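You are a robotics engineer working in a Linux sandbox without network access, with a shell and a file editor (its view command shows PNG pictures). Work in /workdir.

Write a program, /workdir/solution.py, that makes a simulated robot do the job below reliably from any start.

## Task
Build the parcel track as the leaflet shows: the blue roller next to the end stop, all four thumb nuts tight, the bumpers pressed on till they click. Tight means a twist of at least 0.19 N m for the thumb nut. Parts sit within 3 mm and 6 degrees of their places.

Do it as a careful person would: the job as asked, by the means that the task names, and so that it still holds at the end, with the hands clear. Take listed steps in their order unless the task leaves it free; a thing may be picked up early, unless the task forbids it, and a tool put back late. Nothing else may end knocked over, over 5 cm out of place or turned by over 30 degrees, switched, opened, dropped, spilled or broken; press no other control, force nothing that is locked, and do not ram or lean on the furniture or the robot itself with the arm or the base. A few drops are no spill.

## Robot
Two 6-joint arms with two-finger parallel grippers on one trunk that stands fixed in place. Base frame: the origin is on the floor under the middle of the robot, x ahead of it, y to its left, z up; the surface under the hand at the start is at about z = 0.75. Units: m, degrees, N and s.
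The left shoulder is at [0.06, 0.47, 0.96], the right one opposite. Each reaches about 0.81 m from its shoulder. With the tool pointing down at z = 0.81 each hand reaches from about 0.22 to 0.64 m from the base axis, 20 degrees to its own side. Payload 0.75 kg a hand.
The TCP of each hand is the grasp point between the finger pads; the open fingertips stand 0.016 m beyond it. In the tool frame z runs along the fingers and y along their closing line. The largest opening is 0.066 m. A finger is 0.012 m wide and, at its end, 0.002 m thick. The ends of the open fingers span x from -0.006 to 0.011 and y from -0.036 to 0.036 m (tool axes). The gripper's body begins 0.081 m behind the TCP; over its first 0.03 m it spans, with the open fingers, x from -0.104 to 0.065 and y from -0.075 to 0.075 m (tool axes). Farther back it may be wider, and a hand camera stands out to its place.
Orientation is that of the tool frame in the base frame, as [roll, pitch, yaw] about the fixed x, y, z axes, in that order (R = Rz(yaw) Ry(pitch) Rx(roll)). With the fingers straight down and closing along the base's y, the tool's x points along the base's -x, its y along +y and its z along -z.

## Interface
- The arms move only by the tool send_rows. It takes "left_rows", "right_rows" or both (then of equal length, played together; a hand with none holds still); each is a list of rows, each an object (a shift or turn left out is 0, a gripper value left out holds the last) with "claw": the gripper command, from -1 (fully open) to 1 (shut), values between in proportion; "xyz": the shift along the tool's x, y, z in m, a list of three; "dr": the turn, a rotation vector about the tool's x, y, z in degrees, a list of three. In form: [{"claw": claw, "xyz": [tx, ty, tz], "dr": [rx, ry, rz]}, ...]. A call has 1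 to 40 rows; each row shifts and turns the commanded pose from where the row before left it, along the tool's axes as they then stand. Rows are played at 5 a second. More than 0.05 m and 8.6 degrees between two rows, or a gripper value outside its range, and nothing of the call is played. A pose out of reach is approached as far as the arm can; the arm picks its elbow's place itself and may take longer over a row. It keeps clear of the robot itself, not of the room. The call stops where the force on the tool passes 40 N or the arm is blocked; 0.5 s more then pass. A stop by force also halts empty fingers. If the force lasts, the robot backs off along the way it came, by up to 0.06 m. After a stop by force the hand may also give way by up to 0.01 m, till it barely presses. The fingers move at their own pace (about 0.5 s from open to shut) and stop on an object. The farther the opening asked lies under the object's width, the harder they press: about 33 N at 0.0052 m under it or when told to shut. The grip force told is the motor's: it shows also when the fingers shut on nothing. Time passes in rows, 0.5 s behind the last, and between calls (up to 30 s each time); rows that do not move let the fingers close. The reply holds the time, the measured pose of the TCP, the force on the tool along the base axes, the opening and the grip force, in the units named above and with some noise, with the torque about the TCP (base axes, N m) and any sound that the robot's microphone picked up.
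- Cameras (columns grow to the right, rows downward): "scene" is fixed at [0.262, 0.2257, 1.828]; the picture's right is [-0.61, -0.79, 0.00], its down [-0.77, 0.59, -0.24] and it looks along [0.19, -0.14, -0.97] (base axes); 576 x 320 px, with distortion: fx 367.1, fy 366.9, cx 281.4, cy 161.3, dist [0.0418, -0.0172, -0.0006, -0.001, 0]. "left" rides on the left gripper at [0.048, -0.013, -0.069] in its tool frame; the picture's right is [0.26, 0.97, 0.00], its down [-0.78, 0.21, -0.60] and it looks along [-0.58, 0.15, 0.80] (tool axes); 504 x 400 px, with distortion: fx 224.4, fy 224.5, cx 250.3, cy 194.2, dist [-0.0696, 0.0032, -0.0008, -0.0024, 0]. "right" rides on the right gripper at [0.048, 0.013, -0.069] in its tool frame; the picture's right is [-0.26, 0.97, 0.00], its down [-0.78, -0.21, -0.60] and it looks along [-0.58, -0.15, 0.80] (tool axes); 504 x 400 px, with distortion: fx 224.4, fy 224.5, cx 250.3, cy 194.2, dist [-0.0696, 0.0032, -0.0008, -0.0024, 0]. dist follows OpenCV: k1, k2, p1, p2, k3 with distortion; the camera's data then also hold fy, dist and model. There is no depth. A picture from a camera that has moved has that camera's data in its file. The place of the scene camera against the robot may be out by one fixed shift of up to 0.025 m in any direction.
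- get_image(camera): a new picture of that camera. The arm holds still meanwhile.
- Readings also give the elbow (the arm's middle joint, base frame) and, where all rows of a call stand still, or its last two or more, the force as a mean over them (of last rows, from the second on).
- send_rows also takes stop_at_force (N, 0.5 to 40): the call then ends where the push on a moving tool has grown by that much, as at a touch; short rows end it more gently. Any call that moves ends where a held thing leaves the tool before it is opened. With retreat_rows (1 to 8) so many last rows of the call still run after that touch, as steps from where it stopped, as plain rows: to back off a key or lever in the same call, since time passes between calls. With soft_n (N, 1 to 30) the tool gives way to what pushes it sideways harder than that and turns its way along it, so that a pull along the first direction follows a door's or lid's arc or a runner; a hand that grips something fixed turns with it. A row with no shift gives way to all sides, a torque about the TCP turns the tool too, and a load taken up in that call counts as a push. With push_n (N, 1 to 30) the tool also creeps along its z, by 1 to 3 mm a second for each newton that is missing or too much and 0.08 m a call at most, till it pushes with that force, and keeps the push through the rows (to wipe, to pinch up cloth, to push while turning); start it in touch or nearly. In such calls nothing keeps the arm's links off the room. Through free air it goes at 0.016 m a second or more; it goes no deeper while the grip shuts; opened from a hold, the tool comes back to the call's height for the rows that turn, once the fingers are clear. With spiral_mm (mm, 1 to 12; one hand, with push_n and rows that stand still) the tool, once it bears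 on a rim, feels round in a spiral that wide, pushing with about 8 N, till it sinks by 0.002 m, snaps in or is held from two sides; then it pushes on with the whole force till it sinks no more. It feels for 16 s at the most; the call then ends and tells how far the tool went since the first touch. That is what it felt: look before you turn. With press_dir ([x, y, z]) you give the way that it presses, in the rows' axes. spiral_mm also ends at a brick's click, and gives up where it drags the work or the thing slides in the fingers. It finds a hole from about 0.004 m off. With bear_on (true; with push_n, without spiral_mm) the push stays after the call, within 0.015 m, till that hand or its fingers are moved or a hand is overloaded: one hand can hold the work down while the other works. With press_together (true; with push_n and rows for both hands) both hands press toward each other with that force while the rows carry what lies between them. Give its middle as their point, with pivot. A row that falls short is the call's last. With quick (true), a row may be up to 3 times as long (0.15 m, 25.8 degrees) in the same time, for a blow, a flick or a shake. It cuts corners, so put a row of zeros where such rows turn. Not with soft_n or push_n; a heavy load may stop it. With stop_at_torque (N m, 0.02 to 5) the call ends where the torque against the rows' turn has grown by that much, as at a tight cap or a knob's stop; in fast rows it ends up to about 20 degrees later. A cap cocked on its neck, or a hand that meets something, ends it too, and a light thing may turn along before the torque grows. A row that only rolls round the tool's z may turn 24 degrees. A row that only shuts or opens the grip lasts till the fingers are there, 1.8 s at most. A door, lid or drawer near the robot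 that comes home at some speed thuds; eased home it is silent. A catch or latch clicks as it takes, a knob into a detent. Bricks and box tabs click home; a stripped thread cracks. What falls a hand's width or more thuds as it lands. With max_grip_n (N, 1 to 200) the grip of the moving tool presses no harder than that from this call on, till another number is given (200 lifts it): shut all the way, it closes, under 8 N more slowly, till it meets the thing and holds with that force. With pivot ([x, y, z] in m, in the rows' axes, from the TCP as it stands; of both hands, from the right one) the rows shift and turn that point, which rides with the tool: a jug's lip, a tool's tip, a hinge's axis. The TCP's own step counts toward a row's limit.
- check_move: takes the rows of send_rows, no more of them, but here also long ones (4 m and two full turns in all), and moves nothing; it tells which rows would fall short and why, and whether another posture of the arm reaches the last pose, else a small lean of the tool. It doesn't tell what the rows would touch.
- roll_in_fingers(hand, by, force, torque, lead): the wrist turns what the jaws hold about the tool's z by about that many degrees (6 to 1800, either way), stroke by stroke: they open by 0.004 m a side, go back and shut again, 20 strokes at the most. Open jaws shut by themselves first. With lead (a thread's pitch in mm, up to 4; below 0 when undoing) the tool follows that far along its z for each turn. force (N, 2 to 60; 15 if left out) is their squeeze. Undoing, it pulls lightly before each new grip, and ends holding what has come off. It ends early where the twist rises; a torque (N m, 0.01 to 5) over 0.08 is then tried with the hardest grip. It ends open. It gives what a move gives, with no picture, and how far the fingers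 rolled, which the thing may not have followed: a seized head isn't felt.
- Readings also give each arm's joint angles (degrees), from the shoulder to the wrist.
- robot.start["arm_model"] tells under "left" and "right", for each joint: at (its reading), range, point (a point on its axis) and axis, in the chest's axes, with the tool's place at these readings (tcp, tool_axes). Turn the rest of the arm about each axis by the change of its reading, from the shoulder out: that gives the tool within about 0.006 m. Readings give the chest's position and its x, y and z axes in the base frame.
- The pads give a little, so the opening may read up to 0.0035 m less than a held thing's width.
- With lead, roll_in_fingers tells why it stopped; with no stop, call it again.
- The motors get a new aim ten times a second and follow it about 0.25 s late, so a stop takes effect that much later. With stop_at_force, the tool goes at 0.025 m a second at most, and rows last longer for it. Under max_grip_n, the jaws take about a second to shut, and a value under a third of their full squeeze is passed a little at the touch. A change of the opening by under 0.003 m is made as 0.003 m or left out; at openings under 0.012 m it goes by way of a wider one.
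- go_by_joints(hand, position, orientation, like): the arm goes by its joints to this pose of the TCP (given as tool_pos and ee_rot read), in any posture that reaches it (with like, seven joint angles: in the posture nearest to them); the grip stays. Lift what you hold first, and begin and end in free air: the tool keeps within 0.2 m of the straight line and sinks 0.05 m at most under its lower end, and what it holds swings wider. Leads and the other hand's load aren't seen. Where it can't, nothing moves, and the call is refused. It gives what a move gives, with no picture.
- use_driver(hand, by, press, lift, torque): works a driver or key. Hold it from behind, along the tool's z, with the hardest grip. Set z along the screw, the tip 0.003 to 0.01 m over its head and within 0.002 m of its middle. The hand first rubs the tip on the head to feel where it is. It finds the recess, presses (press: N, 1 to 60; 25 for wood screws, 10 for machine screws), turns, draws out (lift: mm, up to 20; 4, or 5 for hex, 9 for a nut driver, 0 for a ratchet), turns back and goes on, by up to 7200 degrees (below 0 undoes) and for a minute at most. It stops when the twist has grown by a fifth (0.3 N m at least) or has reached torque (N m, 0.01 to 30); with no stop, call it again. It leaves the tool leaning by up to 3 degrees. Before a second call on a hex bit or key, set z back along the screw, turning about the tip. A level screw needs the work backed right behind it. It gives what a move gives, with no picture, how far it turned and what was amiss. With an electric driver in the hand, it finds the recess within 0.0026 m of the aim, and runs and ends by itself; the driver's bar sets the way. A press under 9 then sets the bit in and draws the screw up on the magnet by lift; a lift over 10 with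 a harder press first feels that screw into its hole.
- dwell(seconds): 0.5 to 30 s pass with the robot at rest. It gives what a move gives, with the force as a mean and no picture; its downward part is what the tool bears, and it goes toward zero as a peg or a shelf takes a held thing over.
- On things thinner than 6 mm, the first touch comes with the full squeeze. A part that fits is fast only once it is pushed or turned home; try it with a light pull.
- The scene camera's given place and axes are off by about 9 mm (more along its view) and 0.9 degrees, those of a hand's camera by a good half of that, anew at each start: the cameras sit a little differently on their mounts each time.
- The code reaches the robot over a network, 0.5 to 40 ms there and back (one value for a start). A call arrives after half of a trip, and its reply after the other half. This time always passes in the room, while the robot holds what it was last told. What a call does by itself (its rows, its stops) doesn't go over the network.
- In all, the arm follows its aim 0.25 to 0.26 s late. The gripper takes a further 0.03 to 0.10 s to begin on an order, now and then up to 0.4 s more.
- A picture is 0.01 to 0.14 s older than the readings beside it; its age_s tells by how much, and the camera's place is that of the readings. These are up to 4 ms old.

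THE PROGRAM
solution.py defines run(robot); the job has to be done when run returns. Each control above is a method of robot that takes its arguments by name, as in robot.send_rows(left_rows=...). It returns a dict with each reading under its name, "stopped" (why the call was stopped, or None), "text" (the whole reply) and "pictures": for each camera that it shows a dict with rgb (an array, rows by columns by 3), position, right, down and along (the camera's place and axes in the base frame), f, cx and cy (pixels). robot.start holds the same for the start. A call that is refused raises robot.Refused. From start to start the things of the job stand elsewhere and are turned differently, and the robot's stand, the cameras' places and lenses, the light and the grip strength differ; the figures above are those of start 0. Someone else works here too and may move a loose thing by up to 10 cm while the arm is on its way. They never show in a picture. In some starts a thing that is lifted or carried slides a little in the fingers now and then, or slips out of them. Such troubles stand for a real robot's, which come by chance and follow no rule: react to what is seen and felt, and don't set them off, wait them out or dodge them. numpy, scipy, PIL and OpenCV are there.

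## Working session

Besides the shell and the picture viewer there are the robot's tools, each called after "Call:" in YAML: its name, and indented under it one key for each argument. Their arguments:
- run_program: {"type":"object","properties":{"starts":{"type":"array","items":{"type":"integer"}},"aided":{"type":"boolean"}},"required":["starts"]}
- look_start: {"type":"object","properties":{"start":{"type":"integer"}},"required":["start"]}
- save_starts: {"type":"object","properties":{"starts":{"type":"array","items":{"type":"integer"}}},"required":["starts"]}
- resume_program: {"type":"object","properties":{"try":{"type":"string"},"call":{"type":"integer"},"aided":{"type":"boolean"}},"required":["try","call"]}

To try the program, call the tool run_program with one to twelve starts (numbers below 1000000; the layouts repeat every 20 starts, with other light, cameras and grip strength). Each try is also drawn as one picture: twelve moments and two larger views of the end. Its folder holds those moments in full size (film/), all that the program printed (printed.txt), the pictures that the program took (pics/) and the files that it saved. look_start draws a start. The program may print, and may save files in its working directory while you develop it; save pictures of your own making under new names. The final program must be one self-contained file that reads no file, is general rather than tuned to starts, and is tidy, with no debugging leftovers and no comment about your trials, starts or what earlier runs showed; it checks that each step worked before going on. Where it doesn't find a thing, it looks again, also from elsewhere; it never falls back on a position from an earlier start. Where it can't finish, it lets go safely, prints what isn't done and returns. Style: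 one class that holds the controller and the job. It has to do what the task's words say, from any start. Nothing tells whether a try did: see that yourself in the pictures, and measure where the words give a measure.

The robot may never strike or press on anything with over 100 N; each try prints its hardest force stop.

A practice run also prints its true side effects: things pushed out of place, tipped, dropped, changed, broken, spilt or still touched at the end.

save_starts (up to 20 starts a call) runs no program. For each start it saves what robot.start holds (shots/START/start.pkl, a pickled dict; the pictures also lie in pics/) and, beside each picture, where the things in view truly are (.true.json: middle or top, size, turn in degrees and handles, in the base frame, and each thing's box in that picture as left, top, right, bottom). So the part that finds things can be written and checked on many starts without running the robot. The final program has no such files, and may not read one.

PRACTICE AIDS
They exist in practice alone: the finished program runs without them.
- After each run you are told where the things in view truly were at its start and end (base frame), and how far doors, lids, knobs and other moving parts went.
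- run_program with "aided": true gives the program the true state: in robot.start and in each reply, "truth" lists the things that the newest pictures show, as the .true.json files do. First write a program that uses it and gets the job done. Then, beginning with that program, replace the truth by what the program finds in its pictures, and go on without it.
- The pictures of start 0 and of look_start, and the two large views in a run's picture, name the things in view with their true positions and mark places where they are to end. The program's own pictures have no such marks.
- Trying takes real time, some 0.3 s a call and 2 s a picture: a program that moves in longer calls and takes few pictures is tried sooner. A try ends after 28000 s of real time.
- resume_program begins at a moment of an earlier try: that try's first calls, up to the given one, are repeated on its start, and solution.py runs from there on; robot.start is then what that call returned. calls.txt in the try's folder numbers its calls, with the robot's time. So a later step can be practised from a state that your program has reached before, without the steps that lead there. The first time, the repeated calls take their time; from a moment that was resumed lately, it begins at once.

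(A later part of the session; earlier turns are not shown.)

```bash
cd /workdir && cat src/a_geom.py src/c_vision.py
```

```text
import itertools

import cv2
import numpy as np
from scipy.linalg import block_diag
from scipy.spatial import ConvexHull
from scipy.spatial.transform import Rotation

EX, EY, EZ = np.eye(3)


# ---------------------------------------------------------------- rigid motions

def cheapest(option):
    return option[0]


def unit(v):
    return np.asarray(v, float) / np.linalg.norm(v)


def turn(axis, degrees):
    return Rotation.from_rotvec(unit(axis) * np.radians(degrees)).as_matrix()


def pose(position=(0, 0, 0), rotation=None):
    T = np.eye(4)
    T[:3, 3] = position
    if rotation is not None:
        T[:3, :3] = rotation
    return T


def inverse(T):
    return pose(-T[:3, :3].T @ T[:3, 3], T[:3, :3].T)


def carry(T, points):
    return np.asarray(points, float) @ T[:3, :3].T + T[:3, 3]


def rotvec(R):
    return Rotation.from_matrix(R).as_rotvec()


def motion(twist, centre=(0, 0, 0)):
    """The motion that turns by twist[3:] (rad) about centre and then shifts by twist[:3]."""
    R = Rotation.from_rotvec(twist[3:]).as_matrix()
    return pose(twist[:3] + np.asarray(centre) - R @ np.asarray(centre), R)


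def difference(A, B):
    """The twist about B's origin that takes pose B to pose A."""
    return np.r_[A[:3, 3] - B[:3, 3], rotvec(A[:3, :3] @ B[:3, :3].T)]


def lever(arm):
    """Maps a twist about one point to the same twist about a point that lies arm away."""
    L = np.eye(6)
    L[:3, 3:] = np.cross(np.eye(3), arm).T
    return L


def raised(T, height):
    return pose((0, 0, height)) @ T


def beside(attempt):
    """Small level shifts that wind outward from no shift at all."""
    return 0.0006 * np.sqrt(attempt) * np.array([np.cos(2.4 * attempt), np.sin(2.4 * attempt)])


def spread(mm, degrees, axes=np.eye(3)):
    """Covariance of a twist from its standard deviations along and about the given axes."""
    C = np.zeros((6, 6))
    C[:3, :3] = axes @ np.diag((np.ones(3) * mm / 1000) ** 2) @ axes.T
    C[3:, 3:] = axes @ np.diag(np.radians(np.ones(3) * degrees) ** 2) @ axes.T
    return C


# ---------------------------------------------------------------- shapes

def polyhedron(corners, paint, edges=True, step=0.003):
    """A convex solid: its planes, and points with directions along its edges."""
    corners = np.asarray(corners, float)
    planes = np.unique(np.round(ConvexHull(corners).equations, 7) + 0.0, axis=0)
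    on = np.abs(corners @ planes[:, :3].T + planes[:, 3]) < 1e-6
    points, tangents = [np.zeros((0, 3))], [np.zeros((0, 3))]
    for i, j in itertools.combinations(range(len(corners)), 2):
        if edges and (on[i] & on[j]).sum() >= 2:
            span = corners[j] - corners[i]
            n = max(1, round(np.linalg.norm(span) / step))
            points.append(corners[i] + np.outer((np.arange(n) + 0.5) / n, span))
            tangents.append(np.tile(unit(span), (n, 1)))
    return dict(planes=planes, tube=None, paint=paint, points=np.vstack(points), tangents=np.vstack(tangents),
                hull=corners)


def box(xs, ys, zs, paint, **options):
    return polyhedron(list(itertools.product(xs, ys, zs)), paint, **options)


def cylinder(a, b, radius, paint, rims=(0, 1), sides=True, step=0.003):
    """A round solid from a to b. Its side outline depends on the view and is made in outline()."""
    a, b = np.asarray(a, float), np.asarray(b, float)
    axis = unit(b - a)
    u = unit(np.cross(axis, EX if abs(axis[0]) < 0.9 else EY))
    angles = np.linspace(0, 2 * np.pi, max(14, round(2 * np.pi * radius / step)), endpoint=False)
    ring = np.outer(np.cos(angles), u) + np.outer(np.sin(angles), np.cross(axis, u))
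    n = max(2, round(np.linalg.norm(b - a) / step)) if sides else 0
    return dict(planes=np.array([np.r_[-axis, axis @ a], np.r_[axis, -axis @ b]]), tube=(a, axis, radius),
                paint=paint, spine=a + np.outer((np.arange(n) + 0.5) / max(n, 1), b - a),
                points=np.vstack([np.zeros((0, 3))] + [(a, b)[k] + radius * ring for k in rims]),
                tangents=np.vstack([np.zeros((0, 3))] + [np.cross(axis, ring) for _ in rims]),
                hull=np.vstack([a + 1.03 * radius * ring, b + 1.03 * radius * ring]))


def skin(solids, step):
    """Points all over the surfaces of some solids."""
    points = []
    for s in solids:
        for a, b, c in s["hull"][ConvexHull(s["hull"]).simplices]:
            n = int(max(np.linalg.norm(b - a), np.linalg.norm(c - a)) / step) + 2
            u, v = (w.reshape(-1, 1) for w in np.meshgrid(*[np.linspace(0, 1, n)] * 2))
            points.append(a + u * (b - a + v * (c - b)))
    points = np.vstack(points)
    points = points[np.unique(np.round(points / step), axis=0, return_index=True)[1]]
    return np.vstack([points] + [s["hull"] for s in solids])


def gap(solids, points):
    """Roughly the least distance from any of the points to some flat-faced solids."""
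    return min((points @ s["planes"][:, :3].T + s["planes"][:, 3]).max(1).min() for s in solids)


def outline(solids, eye):
    """Points and directions of all edges that may show from eye (in the solids' own frame)."""
    points, tangents = [s["points"] for s in solids], [s["tangents"] for s in solids]
    for s in solids:
        if s["tube"] is not None and len(s["spine"]):
            a, axis, radius = s["tube"]
            out = eye - a - axis * ((eye - a) @ axis)
            cosine = min(1.0, radius / np.linalg.norm(out))
            for side in (-1, 1):
                offset = cosine * unit(out) + side * np.sqrt(1 - cosine ** 2) * np.cross(axis, unit(out))
                points.append(s["spine"] + radius * offset)
                tangents.append(np.tile(axis, (len(s["spine"]), 1)))
    return np.vstack(points), np.vstack(tangents)


def cast(things, eye, rays):
    """Distance, expected colour and shininess of what each ray meets first among things = [(solids, pose)]."""
    depth, shiny = np.full(len(rays), np.inf), np.zeros(len(rays), bool)
    colour = np.full((len(rays), 3), np.nan)
    for solids, T in things:
        o, v = carry(inverse(T), eye), rays @ T[:3, :3]
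        for s in solids:
            slope, gap = v @ s["planes"][:, :3].T, s["planes"][:, :3] @ o + s["planes"][:, 3]
            t = -gap / np.where(np.abs(slope) < 1e-12, 1e-12, slope)
            entries = np.where(slope <= -1e-12, t, -np.inf)
            near, far = entries.max(1), np.where(slope > -1e-12, t, np.inf).min(1)
            side = np.zeros(len(rays), bool)
            if s["tube"] is not None:
                a, axis, radius = s["tube"]
                w, f = o - a - axis * ((o - a) @ axis), v - np.outer(v @ axis, axis)
                A, B = (f * f).sum(1) + 1e-12, f @ w
                root = B * B - A * (w @ w - radius ** 2)
                first = (-B - np.sqrt(np.abs(root))) / A
                side = first > near
                near = np.maximum(near, first)
                far = np.where(root > 0, np.minimum(far, (-B + np.sqrt(np.abs(root))) / A), -np.inf)
            hit = np.flatnonzero((near < far) & (near > 0) & (near < depth))
            if not len(hit):
                continue
            normal = s["planes"][entries[hit].argmax(1), :3]
            if s["tube"] is not None:
                normal = np.where(side[hit, None], (w + f[hit] * near[hit, None]) / radius, normal)
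            top, flank = np.array(PAINT[s["paint"]], float)
            depth[hit], shiny[hit] = near[hit], s["paint"] == "chrome"
            colour[hit] = flank + np.maximum(normal @ T[2, :3], 0)[:, None] ** 2 * (top - flank)
            if s["paint"] == "chrome":
                colour[hit] += 230 * ((normal * f[hit]).sum(1) / np.sqrt(A[hit]))[:, None] ** 12
    return depth, colour, shiny


# ---------------------------------------------------------------- pictures

def make_view(picture):
    """A picture with its lens, its given pose and its brightness-normalised colour gradients."""
    u, _, v = np.linalg.svd(np.array([picture["right"], picture["down"], picture["along"]], float).T)
    rgb = np.asarray(picture["rgb"], np.float32)
    light = cv2.GaussianBlur(rgb.mean(2), (0, 0), 3.0)[..., None] + 0.12 * rgb.mean()
    fine, coarse = ([cv2.Sobel(cv2.GaussianBlur(rgb, (0, 0), blur), cv2.CV_32F, *d, ksize=3, scale=gain / 8) / light
                     for d in ((1, 0), (0, 1))] for blur, gain in ((0.8, 1), (3.0, 1.5)))
    return dict(rgb=rgb, fine=fine, coarse=coarse, given=pose(picture["position"], u @ v),
                focal=np.array([picture["f"], picture.get("fy", picture["f"])], float),
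                centre=np.array([picture["cx"], picture["cy"]], float),
                dist=np.array(picture.get("dist", [0] * 5), float))


def project(view, Q):
    """Pixels of points given in the camera's frame; points far outside the view land far outside the picture."""
    k1, k2, p1, p2, k3 = view["dist"].tolist()
    z = np.maximum(Q[..., 2], 1e-4)
    x, y = Q[..., 0] / z, Q[..., 1] / z
    r2 = np.minimum(x * x + y * y, 2.6)
    k = 1 + r2 * (k1 + r2 * (k2 + r2 * k3))
    bent = np.stack([x * k + 2 * p1 * x * y + p2 * (r2 + 2 * x * x),
                     y * k + p1 * (r2 + 2 * y * y) + 2 * p2 * x * y], -1)
    return bent * view["focal"] + view["centre"]


def sight(view, pixels):
    """Unit rays in the camera's frame through the given pixels."""
    pixels = np.asarray(pixels, float)
    Q = np.concatenate([(pixels - view["centre"]) / view["focal"], np.ones(pixels.shape[:-1] + (1,))], -1)
    for _ in range(12):
        Q[..., :2] += (pixels - project(view, Q)) / view["focal"]
    return Q / np.linalg.norm(Q, axis=-1, keepdims=True)


def sample(image, pixels):
    pixels = np.clip(pixels, -9, 2000).astype(np.float32)
    return cv2.remap(image, pixels[..., 0], pixels[..., 1], cv2.INTER_LINEAR)


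def within(view, pixels, margin=3):
    size = np.array(view["rgb"].shape[1::-1])
    return ((pixels > margin) & (pixels < size - 1 - margin)).all(-1)


def expected_edges(view, camera, targets, others, limit=700):
    """Edge points of the targets that should show, with their normals in the picture and their colour steps."""
    eye, to_camera = camera[:3, 3], inverse(camera)
    found = [(outline(solids, carry(inverse(T), eye)), T) for solids, T in targets]
    P = np.vstack([carry(T, o[0]) for o, T in found])
    along = np.vstack([o[1] @ T[:3, :3].T for o, T in found])
    uv = project(view, carry(to_camera, P))
    tangent = project(view, carry(to_camera, P + 1e-4 * along)) - uv
    length = np.linalg.norm(tangent, axis=1)
    distance = np.linalg.norm(P - eye, axis=1)
    keep = within(view, uv) & (length * distance > 0.2e-4 * view["focal"][0])
    if "blind" in view:
        keep &= sample(view["blind"], uv[None])[0] == 0 if len(uv) else keep
    P, uv, distance = P[keep], uv[keep], distance[keep]
    normal = tangent[keep] @ [[0, 1], [-1, 0]] / length[keep, None]
    keep = cast(targets + others, eye, (P - eye) / distance[:, None])[0] > distance - 0.0008
    P, uv, normal = P[keep], uv[keep], normal[keep]
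    rays = sight(view, np.vstack([uv + 1.2 * normal, uv - 1.2 * normal])) @ camera[:3, :3].T
    _, colour, shiny = cast(targets + others, eye, rays)
    vague = np.split(shiny | np.isnan(colour[:, 0]), 2)
    (ahead, behind), either = np.split(colour, 2), np.logical_xor(*vague)
    step = (ahead - behind) / (0.5 * (ahead + behind).mean(1, keepdims=True) + 12)
    either &= ~(np.linalg.norm(step, axis=1) > 1.0)
    step[either] = 0.3
    size = np.nan_to_num(np.linalg.norm(step, axis=1))
    keep = np.flatnonzero((size > 0.3) & ~np.logical_and(*vague))
    cells = np.c_[np.round(uv[keep] / 2.5), np.round(normal[keep] * 1.4)]
    keep = keep[np.sort(np.unique(cells, axis=0, return_index=True)[1])]
    keep = keep[np.linspace(0, len(keep) - 1, min(limit, len(keep))).astype(int)]
    return dict(P=P[keep], normal=normal[keep], step=step[keep] / size[keep, None], either=either[keep])


def response(view, edges, pixels, scale="fine"):
    """How strongly each edge's colour step, or any step where that is not known, shows at pixels (edges by
    candidates by 2), and how strongly it shows along the edge instead of across it."""
    du, dv = (sample(g, pixels) for g in view[scale])
    nu, nv = edges["normal"].astype(np.float32).T[:, :, None, None]
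    value, skew = (np.where(edges["either"][:, None], 0.8 * np.sqrt(np.einsum("nkc,nkc->nk", g, g)),
                            np.einsum("nkc,nc->nk", g, edges["step"].astype(np.float32)))
                   for g in (du * nu + dv * nv, dv * nu - du * nv))
    if "blind" in view:
        value = value * (sample(view["blind"], pixels) == 0)
    return value, np.abs(skew)


def pixel_jacobian(view, camera, P, centre):
    to_camera = inverse(camera)
    uv = project(view, carry(to_camera, P))
    moves = [np.tile(e, (len(P), 1)) for e in np.eye(3)] + [np.cross(e, P - centre) for e in np.eye(3)]
    return uv, np.stack([(project(view, carry(to_camera, P + 1e-5 * m)) - uv) / 1e-5 for m in moves], -1)


def align(view, camera, targets, others, centre, prior, tries=1500):
    """Move the targets as one body about centre till their edges lie on those of the picture.

    Returns the twist, the information that the picture gives on it, the share of the expected edges
    that were found, and their number."""
    rng = np.random.default_rng(0)
    values, vectors = np.linalg.eigh(prior)
    root = vectors * np.sqrt(np.maximum(values, 0))
    nothing = dict(twist=np.zeros(6), information=np.zeros((6, 6)), share=0.0, count=0)

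    def linear(edges, z):
        twist = root @ z
        return pixel_jacobian(view, camera, carry(motion(twist, centre), edges["P"]), centre + twist[:3])

    def edges_at(z):
        """The edges to expect; those that alone pin down some direction count for more."""
        M = motion(root @ z, centre)
        edges = expected_edges(view, camera, [(s, M @ T) for s, T in targets], others)
        edges["P"] = carry(inverse(M), edges["P"])
        J = np.einsum("nd,ndk->nk", edges["normal"], linear(edges, z)[1]) @ root
        leverage = (J @ np.linalg.inv(J.T @ J + 0.25 * len(J) * np.eye(6) + 1e-9 * np.eye(6)) * J).sum(1)
        edges["worth"] = 0.4 + 0.6 * np.minimum(leverage * len(J) / (leverage.sum() + 1e-9), 4)
        return edges

    def refine(edges, z, windows):
        for window in windows:
            uv, J = linear(edges, z)
            J = np.einsum("nd,ndk->nk", edges["normal"], J) @ root
            offsets = np.arange(-window - 1, window + 1.01, 0.5)
            value, skew = response(view, edges, uv[:, None] + offsets[None, :, None] * edges["normal"][:, None])
            before, middle, after = value[:, :-2], value[:, 1:-1], value[:, 2:]
            peak = (middle >= before) & (middle > after) & (middle > 0.025 + 1.2 * skew[:, 1:-1])
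            merit = peak * np.sqrt(np.clip(middle, 0, 0.3)) * np.exp(-0.5 * (offsets[1:-1] / (0.7 * window)) ** 2)
            rows, k = np.arange(len(uv)), merit.argmax(1)
            a, b, c = before[rows, k], middle[rows, k], after[rows, k]
            miss = offsets[k + 1] + 0.25 * np.clip((a - c) / np.minimum(a - 2 * b + c, -1e-9), -1, 1)
            trust = (merit[rows, k] > 0) * np.clip(b / 0.1, 0, 1)
            dz = np.zeros(6)
            for _ in range(4):
                left = miss - J @ dz
                weight = trust / (1 + (left / (0.25 * window)) ** 2) ** 2
                H = (J.T * weight) @ J / (0.4 * window) ** 2
                dz = np.linalg.solve(H + np.eye(6), (J.T * weight) @ miss / (0.4 * window) ** 2 - z)
            z = z + dz
        return z, weight, (trust > 0) & (np.abs(miss - J @ dz) < 1.0)

    edges = edges_at(np.zeros(6))
    if len(edges["P"]) < 8:
        return nothing
    few = {k: v[::1 + len(v) // 260] for k, v in edges.items()}
    J = linear(few, np.zeros(6))[1] @ root
    wander = np.sqrt((J ** 2).sum((1, 2)).mean())
    guesses = [np.zeros(6)]
    if wander > 1.5:
        Q = carry(inverse(camera), few["P"]).astype(np.float32)
        moves = (np.array([lever(arm)[:3] for arm in few["P"] - centre]) @ root).astype(np.float32)
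        moves = np.einsum("dc,ndk->nkc", camera[:3, :3].astype(np.float32), moves)
        pool = np.vstack([np.zeros(6), 1.3 * rng.standard_normal((tries, 6))])
        for reach, narrowing in ((1, 0.35), (0.35, 0.18), (0.18, 0.08), (0.08, 0.04), (0, None)):
            if narrowing and reach * wander < 1:
                continue
            value, skew = response(view, few, project(view, Q[:, None] + pool.astype(np.float32) @ moves),
                                   "coarse" if reach * wander > 4 else "fine")
            score = few["worth"] @ np.clip(value - 0.7 * skew, -0.02, 0.1) / 0.1 - (pool ** 2).sum(1)
            best = pool[np.argsort(-score)[:40]]
            if narrowing:
                pool = np.vstack([best, np.repeat(best, tries // 40, 0)
                                  + narrowing * rng.standard_normal((tries // 40 * 40, 6))])
        for z in best:
            if len(guesses) < 6 and all(np.sqrt(((J @ (z - g)) ** 2).sum(1).mean()) > 2 for g in guesses):
                guesses.append(z)
    fits = [refine(few, z, (5, 4, 3, 2.5, 2)) for z in guesses]
    z = max(fits, key=lambda f: f[1] @ few["worth"] - 0.5 * f[0] @ f[0])[0]
    for windows in ((3, 2.5, 2), (2, 2, 2)):
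        edges = edges_at(z)
        if len(edges["P"]) < 8:
            return nothing
        z, weight, good = refine(edges, z, windows)
    uv, J = linear(edges, z)
    J = np.einsum("nd,ndk->nk", edges["normal"], J)
    information = (J.T * weight) @ J / (0.4 ** 2 * (1 + weight.sum() / 25))
    return dict(twist=root @ z, information=information, share=float(np.average(good, weights=edges["worth"])),
                count=int(good.sum()), pixels=uv, good=good, far=float(np.linalg.norm(z)))


def tone(colours):
    """Colours as logarithmic brightness and two weightier hue differences."""
    r, g, b = np.moveaxis(np.log(np.asarray(colours, np.float32) + 8), -1, 0)
    return np.stack([(r + g + b) / 3, 1.6 * (r - g), 1.2 * (g - b)], -1).astype(np.float32)


def search(view, camera, solids, height, region, yaws, hidden=None, cell=0.002):
    """Look for a thing that lies on the mat, by comparing the picture's ground plan with rendered templates.

    region is ((x from, x to), (y from, y to)). Returns the grid's points with the best score and yaw at each."""
    radius = max(np.linalg.norm(s["hull"], axis=1).max() for s in solids) + 0.012
    xs, ys = (np.arange(a - radius, b + radius, cell) for a, b in region)
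    grid = np.stack(np.meshgrid(xs, ys, [height], indexing="ij"), -1)[:, :, 0]
    pixels = project(view, carry(inverse(camera), grid))
    seen = within(view, pixels)
    if hidden is not None:
        seen &= sample(hidden, pixels) == 0

    def contrast(colours):
        ground = cv2.medianBlur(np.clip(colours, 0, 255).astype(np.uint8), 2 * round(0.05 / cell) + 1)
        return tone(colours) - tone(ground)

    plan = contrast(sample(view["rgb"], pixels)) * seen[..., None]
    power = (plan ** 2).sum(-1)
    middle = np.r_[np.mean(region, axis=1), height]
    steps = np.arange(-round(radius / cell), round(radius / cell) + 1) * cell
    patch = np.stack(np.meshgrid(steps, steps, [0], indexing="ij"), -1)[:, :, 0]
    rays = (patch + middle - camera[:3, 3]).reshape(-1, 3)
    rays /= np.linalg.norm(rays, axis=1, keepdims=True)
    blur = max(0.6, 0.7 * np.linalg.norm(middle - camera[:3, 3]) / view["focal"][0] / cell)
    best, angle = np.zeros(seen.shape), np.zeros(seen.shape)

    def slide(image, kernel):
        return cv2.filter2D(image, -1, np.ascontiguousarray(kernel, np.float32), borderType=cv2.BORDER_CONSTANT)

    for yaw in yaws:
        colour = cast([(solids, pose(middle, turn(EZ, yaw)))], camera[:3, 3], rays)[1].reshape(patch.shape)
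        body = ~np.isnan(colour[..., 0])
        colour[~body] = PAINT["mat"][0]
        template = cv2.GaussianBlur(colour, (0, 0), blur)
        template = contrast(template) if body.sum() * cell ** 2 > 0.02 else tone(template) - tone(PAINT["mat"][0])
        window = cv2.dilate(body.astype(np.float32), disc(round(0.007 / cell)))
        match = sum(slide(np.ascontiguousarray(plan[..., c]), template[..., c] * window) for c in range(3))
        score = 2 * match / (slide(power, window) + ((template ** 2).sum(-1) * window).sum())
        angle[score > best] = yaw
        best = np.maximum(best, score)
    inside = np.all([(grid[..., k] >= a) & (grid[..., k] <= b) for k, (a, b) in enumerate(region)], axis=0)
    peaks = inside & (best > 0.25) & (best >= cv2.dilate(best, disc(3)))
    order = np.argsort(-best[peaks])[:60]
    return [(score, pose(point, turn(EZ, yaw)))
            for score, point, yaw in zip(best[peaks][order], grid[peaks][order], angle[peaks][order])]


def disc(radius):
    return cv2.getStructuringElement(cv2.MORPH_ELLIPSE, (2 * radius + 1, 2 * radius + 1))
```

```bash
cd /workdir && cat src/b_arm.py src/d_parts.py
```

```text
# ---------------------------------------------------------------- arm

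HANDS = ("left", "right")
SIDE = {"left": 1, "right": -1}
SENSE = {"left": np.array([-1, 1, 1, -1, 1, -1]), "right": np.ones(6)}
UPPER_ARM, FOREARM, WRIST = np.array([0.05955, 0, 0.3]), 0.3, 0.1998
REACH, STRAIGHTEST, STRAIGHT = 0.6015, np.radians(25.2), 11.2
TRUNK_FRONT, TRUNK_TOP = 0.179, 0.84
DOWN = np.diag([-1.0, 1.0, -1.0])
JOINT_RANGE = np.radians([[-100, -60, 14, -150, 6, -168], [100, 68, 160, 150, 120, 168]])
STIFFNESS = np.array([100, 265, 227, 20, 40, 15.0])
DEAD_ZONE = np.radians([0.03, 0.03, 0.05, 0.1, 0.07, 0.15])


def other(hand):
    return HANDS[hand == HANDS[0]]


def shoulder(hand):
    return pose((0.06, 0.47 * SIDE[hand], 0.96))


def claw_for(opening):
    return float(np.clip(1 - opening / 0.033, -1, 1))


def about_y(angle):
    c, s = np.cos(angle), np.sin(angle)
    return np.array([[c, 0, s], [0, 1, 0], [-s, 0, c]])


def about_z(angle):
    c, s = np.cos(angle), np.sin(angle)
    return np.array([[c, -s, 0], [s, c, 0], [0, 0, 1]])


def chain(q):
    """The tool's pose from the shoulder, and the twist that each joint gives it."""
    upper = about_z(q[0]) @ about_y(q[1])
    fore = upper @ about_y(q[2]) @ about_z(q[3])
    tool = fore @ about_y(q[4]) @ about_z(q[5])
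    elbow = upper @ UPPER_ARM
    wrist = elbow + FOREARM * fore[:, 2]
    tip = wrist + WRIST * tool[:, 2]
    axes = np.array([EZ, upper[:, 1], upper[:, 1], fore[:, 2], fore[:, 1], tool[:, 2]])
    levers = np.array([tip, tip, tip - elbow, tip - wrist, tip - wrist, tip - wrist])
    return pose(tip, tool), np.vstack([np.cross(axes, levers).T, axes.T])


def joints_for(T):
    """Joint angles for a tool pose given from the shoulder, elbow up; None where it is out of reach."""
    w = T[:3, 3] - WRIST * T[:3, 2]
    upper, crook = np.linalg.norm(UPPER_ARM), np.arctan2(UPPER_ARM[0], UPPER_ARM[2])
    cosine = (w @ w - upper ** 2 - FOREARM ** 2) / (2 * upper * FOREARM)
    if w @ w > REACH ** 2 or cosine < -1:
        return None
    bend = np.arccos(cosine)
    waist = np.arctan2(w[1], w[0])
    lift = np.arctan2(np.hypot(w[0], w[1]), w[2]) - np.arctan2(FOREARM * np.sin(bend), upper + FOREARM * cosine)
    M = (about_z(waist) @ about_y(lift + bend)).T @ T[:3, :3]
    return np.array([waist, lift - crook, bend + crook, np.arctan2(M[1, 2], M[0, 2]),
                     np.arccos(np.clip(M[2, 2], -1, 1)), np.arctan2(M[2, 1], -M[2, 0])])


def friction_band(q):
    """How far each joint rests from its command after it has risen (first row) and fallen (second row)."""
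    load = -chain(q)[1][2]
    return np.radians([(-0.11, -0.4, -0.3, -0.15, -0.13, -0.12) + load * (0, 1.45, 1.5, 4.5, 1.5, 0),
                       (0.14, 0.15, 0.0, 0.08, 0.12, 0.1) + load * (0, 3.5, 2.6, 4.5, 1.5, 0)])


def finger(side, opening):
    """One finger in the tool's frame; only the sharp outline near its tip counts as edges."""
    def placed(mm):
        return np.array(mm, float) / 1000 * (1, side, 1) + (0, side * opening / 2, 0)

    heel, toe, back = (-2.2, 0, 16), (7.1, 0, 16), (7.1, 3.1, 16)
    wedge = polyhedron(placed([heel, toe, back, (-2.2, 2, 16), (-25.5, 6.35, -50), (-25.5, 18, -50),
                               (15.65, 20.3, -25), (15.65, 5, -25), (12, 7, -50), (12, 24, -50)]), "robot", edges=False)
    lines = [placed(line) for line in ((heel, (-16.2, 3.8, -23.6)), (heel, toe), (back, (13.9, 16.9, -16.8)))]
    wedge["points"] = np.vstack([np.linspace(a, b, n)[1:-1] for (a, b), n in zip(lines, (42, 14, 42))])
    wedge["tangents"] = np.vstack([[unit(b - a)] * n for (a, b), n in zip(lines, (40, 12, 40))])
    section = ((15.65, -25), (21.5, -42), (24, -50), (21, -58), (12, -85), (-24, -85), (-28, -58), (-25.5, -50))
    root = polyhedron(placed([(x, y, z) for x, z in section for y in (2 - z / 11, 20.3 if z > -30 else 27)]),
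                      "robot", edges=False)
    return [wedge, root]


def palm(hand):
    """Finger rail, motor housing, the block on its back, and the hand camera on its bracket, in the tool's frame."""
    y = -13 * SIDE[hand]
    spans = [((-32, 28), (-75, 75), (-115, -81)), ((-36, 32), (-40, 40), (-200, -115)),
             ((-104, -36), (-27, 27), (-135, -81)), ((26, 52), (y - 6, y + 6), (-94, -78))]
    R = turn(EZ, -15 * SIDE[hand]) @ turn(EY, -37)
    camera = (48, y, -69) + np.array(list(itertools.product((-9, 9), (-9, 9), (-18, -0.5)))) @ R.T
    return ([box(*(np.array(span) / 1000), "robot", edges=False) for span in spans]
            + [polyhedron(camera / 1000, "robot", edges=False)])


FINGER_SKIN, PALM_SKIN = skin(finger(1, 0), 0.0035), {hand: skin(palm(hand), 0.008) for hand in HANDS}


# ---------------------------------------------------------------- the kit

# Colours of each material's top and flank in a picture whose mat is as bright as given here.
PAINT = dict(mat=((100, 114, 110), (73, 76, 73)), table=((150, 142, 105), (100, 95, 70)),
             wood=((140, 110, 70), (95, 75, 48)), robot=((35, 35, 35), (30, 30, 30)),
             rail=((145, 153, 156), (65, 72, 73)), floor=((69, 75, 78), (32, 37, 36)),
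             chrome=((190, 192, 192), (135, 138, 138)),
             steel=((185, 190, 190), (135, 140, 140)), peg=((130, 136, 134), (93, 97, 95)),
             black=((35, 38, 38), (35, 38, 38)), blue=((63, 107, 175), (38, 62, 100)),
             guide=((200, 170, 60), (125, 105, 35)), hole=((60, 50, 15), (60, 50, 15)),
             nut=((43, 45, 47), (36, 38, 40)), bore=((11, 12, 13), (11, 12, 13)),
             bumper=((194, 99, 45), (165, 84, 38)), stop=((155, 60, 51), (135, 50, 42)))

# The frame's origin is its middle at the height of the rails' tops; x runs across it and y along it.
MAT_TOP, RAIL_TOP = 0.758, 0.804
RAIL_X, STUD_Y, PEG_Y, STOP_Y = 0.076, 0.115, 0.184, -0.182
SLOT_Y = 0.046 * np.arange(3, -4, -1)
STUD_TOP, PEG_TOP, FLOOR, STOP_DEPTH, ROLLER_ENTRY = 0.0235, 0.017, -0.0365, 0.026, 0.021

# Heights over its seat at which a nut meets the stud and its thread, the thread's pitch, and the twist asked for.
NUT_ENTRY, THREAD, PITCH, TIGHT = 0.0095, 0.006, 0.001, 0.19


def frame_solids():
    bottom, groove = MAT_TOP - RAIL_TOP, -0.012
    solids = [box((-0.068, 0.068), (-0.2, 0.2), (bottom, FLOOR), "floor")]
    for x in (-RAIL_X, RAIL_X):
        xs = (x - 0.008, x + 0.008)
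        sides = [[(0.2, groove), (0.2, 0)]]
        for y in SLOT_Y:
            sides += [[(y + s * 0.0047, groove), (y + s * 0.0047, -0.004), (y + s * 0.0063, 0)] for s in (1, -1)]
        sides += [[(STOP_Y + s * 0.0036, groove), (STOP_Y + s * 0.0036, -0.003), (STOP_Y + s * 0.0055, 0)]
                  for s in (1, -1)] + [[(-0.2, groove), (-0.2, 0)]]
        solids += [polyhedron([(a, b, c) for a in xs for b, c in first + second], "rail")
                   for first, second in zip(sides[::2], sides[1::2])]
        solids += [box(xs, (-0.2, 0.2), (bottom, -STOP_DEPTH), "rail"),
                   box(xs, (STOP_Y + 0.0036, 0.2), (-STOP_DEPTH, groove), "rail"),
                   box(xs, (-0.2, STOP_Y - 0.0036), (-STOP_DEPTH, groove), "rail"),
                   box(np.sign(x) * np.array([0.0845, 0.087]), (STOP_Y - 0.012, STOP_Y + 0.012), (bottom, 0), "rail")]
        solids += [cylinder((x, y, 0), (x, y, STUD_TOP), 0.0025, "steel", step=0.0015) for y in (-STUD_Y, STUD_Y)]
        solids.append(cylinder((x, PEG_Y, 0), (x, PEG_Y, PEG_TOP), 0.0037, "peg", rims=(0,), step=0.0015))
    return solids


def bench_solids():
    """Mat, table and the ledge behind them, in the frame's axes."""
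    top = MAT_TOP - RAIL_TOP
    return [box((-0.275, 0.124), (-0.44, 0.44), (top - 0.008, top), "mat", edges=False),
            box((-0.29, 0.15), (-0.8, 0.8), (top - 0.05, top - 0.008), "table", edges=False),
            box((0.124, 0.133), (-0.44, 0.44), (top, top + 0.026), "wood", edges=False)]


def roller_solids(paint):
    return [cylinder((-0.0642, 0, 0), (0.0642, 0, 0), 0.013, paint, step=0.002),
            cylinder((-0.066, 0, 0), (0.066, 0, 0), 0.0108, paint, sides=False, step=0.001),
            cylinder((-0.0662, 0, 0), (0.0662, 0, 0), 0.0093, "black", sides=False, step=0.0015),
            cylinder((-0.0828, 0, 0), (0.0828, 0, 0), 0.0039, "chrome", step=0.0015)]


def bore(x, top, radius, paint):
    return cylinder((x, 0, top - 0.002), (x, 0, top + 0.00005), radius, paint, rims=(1,), sides=False, step=0.001)


# Each part has its origin in its middle, its length along x and its width, between the fingers, along y.
# It looks the same when turned about spins, and counts as found where its template matches with that score.
KINDS = dict(
    steel=dict(title="steel roller",
               solids=roller_solids("chrome"), count=6, size=(0.166, 0.026, 0.026), spins=EX, score=0.48),
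    blue=dict(title="blue roller",
              solids=roller_solids("blue"), count=1, size=(0.166, 0.026, 0.026), spins=EX, score=0.48),
    stop=dict(title="end stop",
              solids=[box((-0.083, 0.083), (-0.003, 0.003), (-0.031, 0.031), "stop")],
              count=1, size=(0.166, 0.006, 0.062), spins=None, score=0.48),
    guide=dict(title="side guide",
               solids=[box((-0.155, 0.155), (-0.0075, 0.0075), (-0.007, 0.007), "guide")]
               + [bore(x, 0.007, 0.0037, "hole") for x in (-STUD_Y, STUD_Y)],
               count=2, size=(0.31, 0.015, 0.014), spins=None, score=0.48),
    nut=dict(title="thumb nut",
             solids=[cylinder((0, 0, -0.003), (0, 0, 0.008), 0.0126, "nut", step=0.001),
                     cylinder((0, 0, -0.0035), (0, 0, 0.009), 0.0116, "nut", sides=False, step=0.001),
                     cylinder((0, 0, -0.009), (0, 0, -0.0035), 0.0055, "wood", rims=(0,), step=0.001),
                     bore(0, 0.009, 0.0032, "bore")],
             count=4, size=(0.025, 0.025, 0.018), spins=EZ, score=0.78),
    bumper=dict(title="bumper",
                solids=[cylinder((0, 0, -0.01), (0, 0, 0.008), 0.0139, "bumper", step=0.001),
                        cylinder((0, 0, -0.011), (0, 0, 0.01), 0.012, "bumper", sides=False, step=0.001),
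                        cylinder((0, 0, 0.01), (0, 0, 0.011), 0.008, "bumper", rims=(1,), sides=False, step=0.001)],
                count=2, size=(0.028, 0.028, 0.022), spins=EZ, score=0.78))


def variants(kind, step=1.0):
    """Turns that leave a part looking the same and that a grasp may make use of."""
    if kind in ("nut", "bumper"):
        return [pose(rotation=turn(EZ, a)) for a in np.arange(0, 360, 10 * step)]
    rolls = np.arange(-36, 37, 4 * step) if kind in ("steel", "blue") else [0]
    return [pose(rotation=turn(EZ, a) @ turn(EX, b)) for a in (0, 180) for b in rolls]


def grasp(kind, lean, offset=0.0, roll=0.0):
    """The tool's pose on a part: leaning along it, offset from its middle and rolled about its length."""
    height, depth, lowest = dict(steel=(0, 0.007, -0.008), blue=(0, 0.007, -0.008), stop=(0.021, 0.008, 0.011),
                                 guide=(0, 0.005, -0.0045), nut=(0.003, 0.007, -0.005),
                                 bumper=(0.002, 0.008, -0.006))[kind]
    if roll:
        depth, lowest = 0.008, -1
    R = turn(EY, -lean) @ DOWN
    T = pose((offset, 0, height) - R @ (0.0025, 0, 0.016 - depth), R)
    T[2, 3] += max(0, lowest - carry(T, [(-0.0022, 0, 0.016), (0.0071, 0, 0.016)])[:, 2].min())
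    return pose(rotation=turn(EX, roll)) @ T


def level(T, kind):
    """The pose of a part that lies flat, with the heading and place that T has."""
    heading = np.arctan2(T[1, 0], T[0, 0]) if kind not in ("nut", "bumper") else 0.0
    return pose(T[:3, 3], about_z(heading))
```

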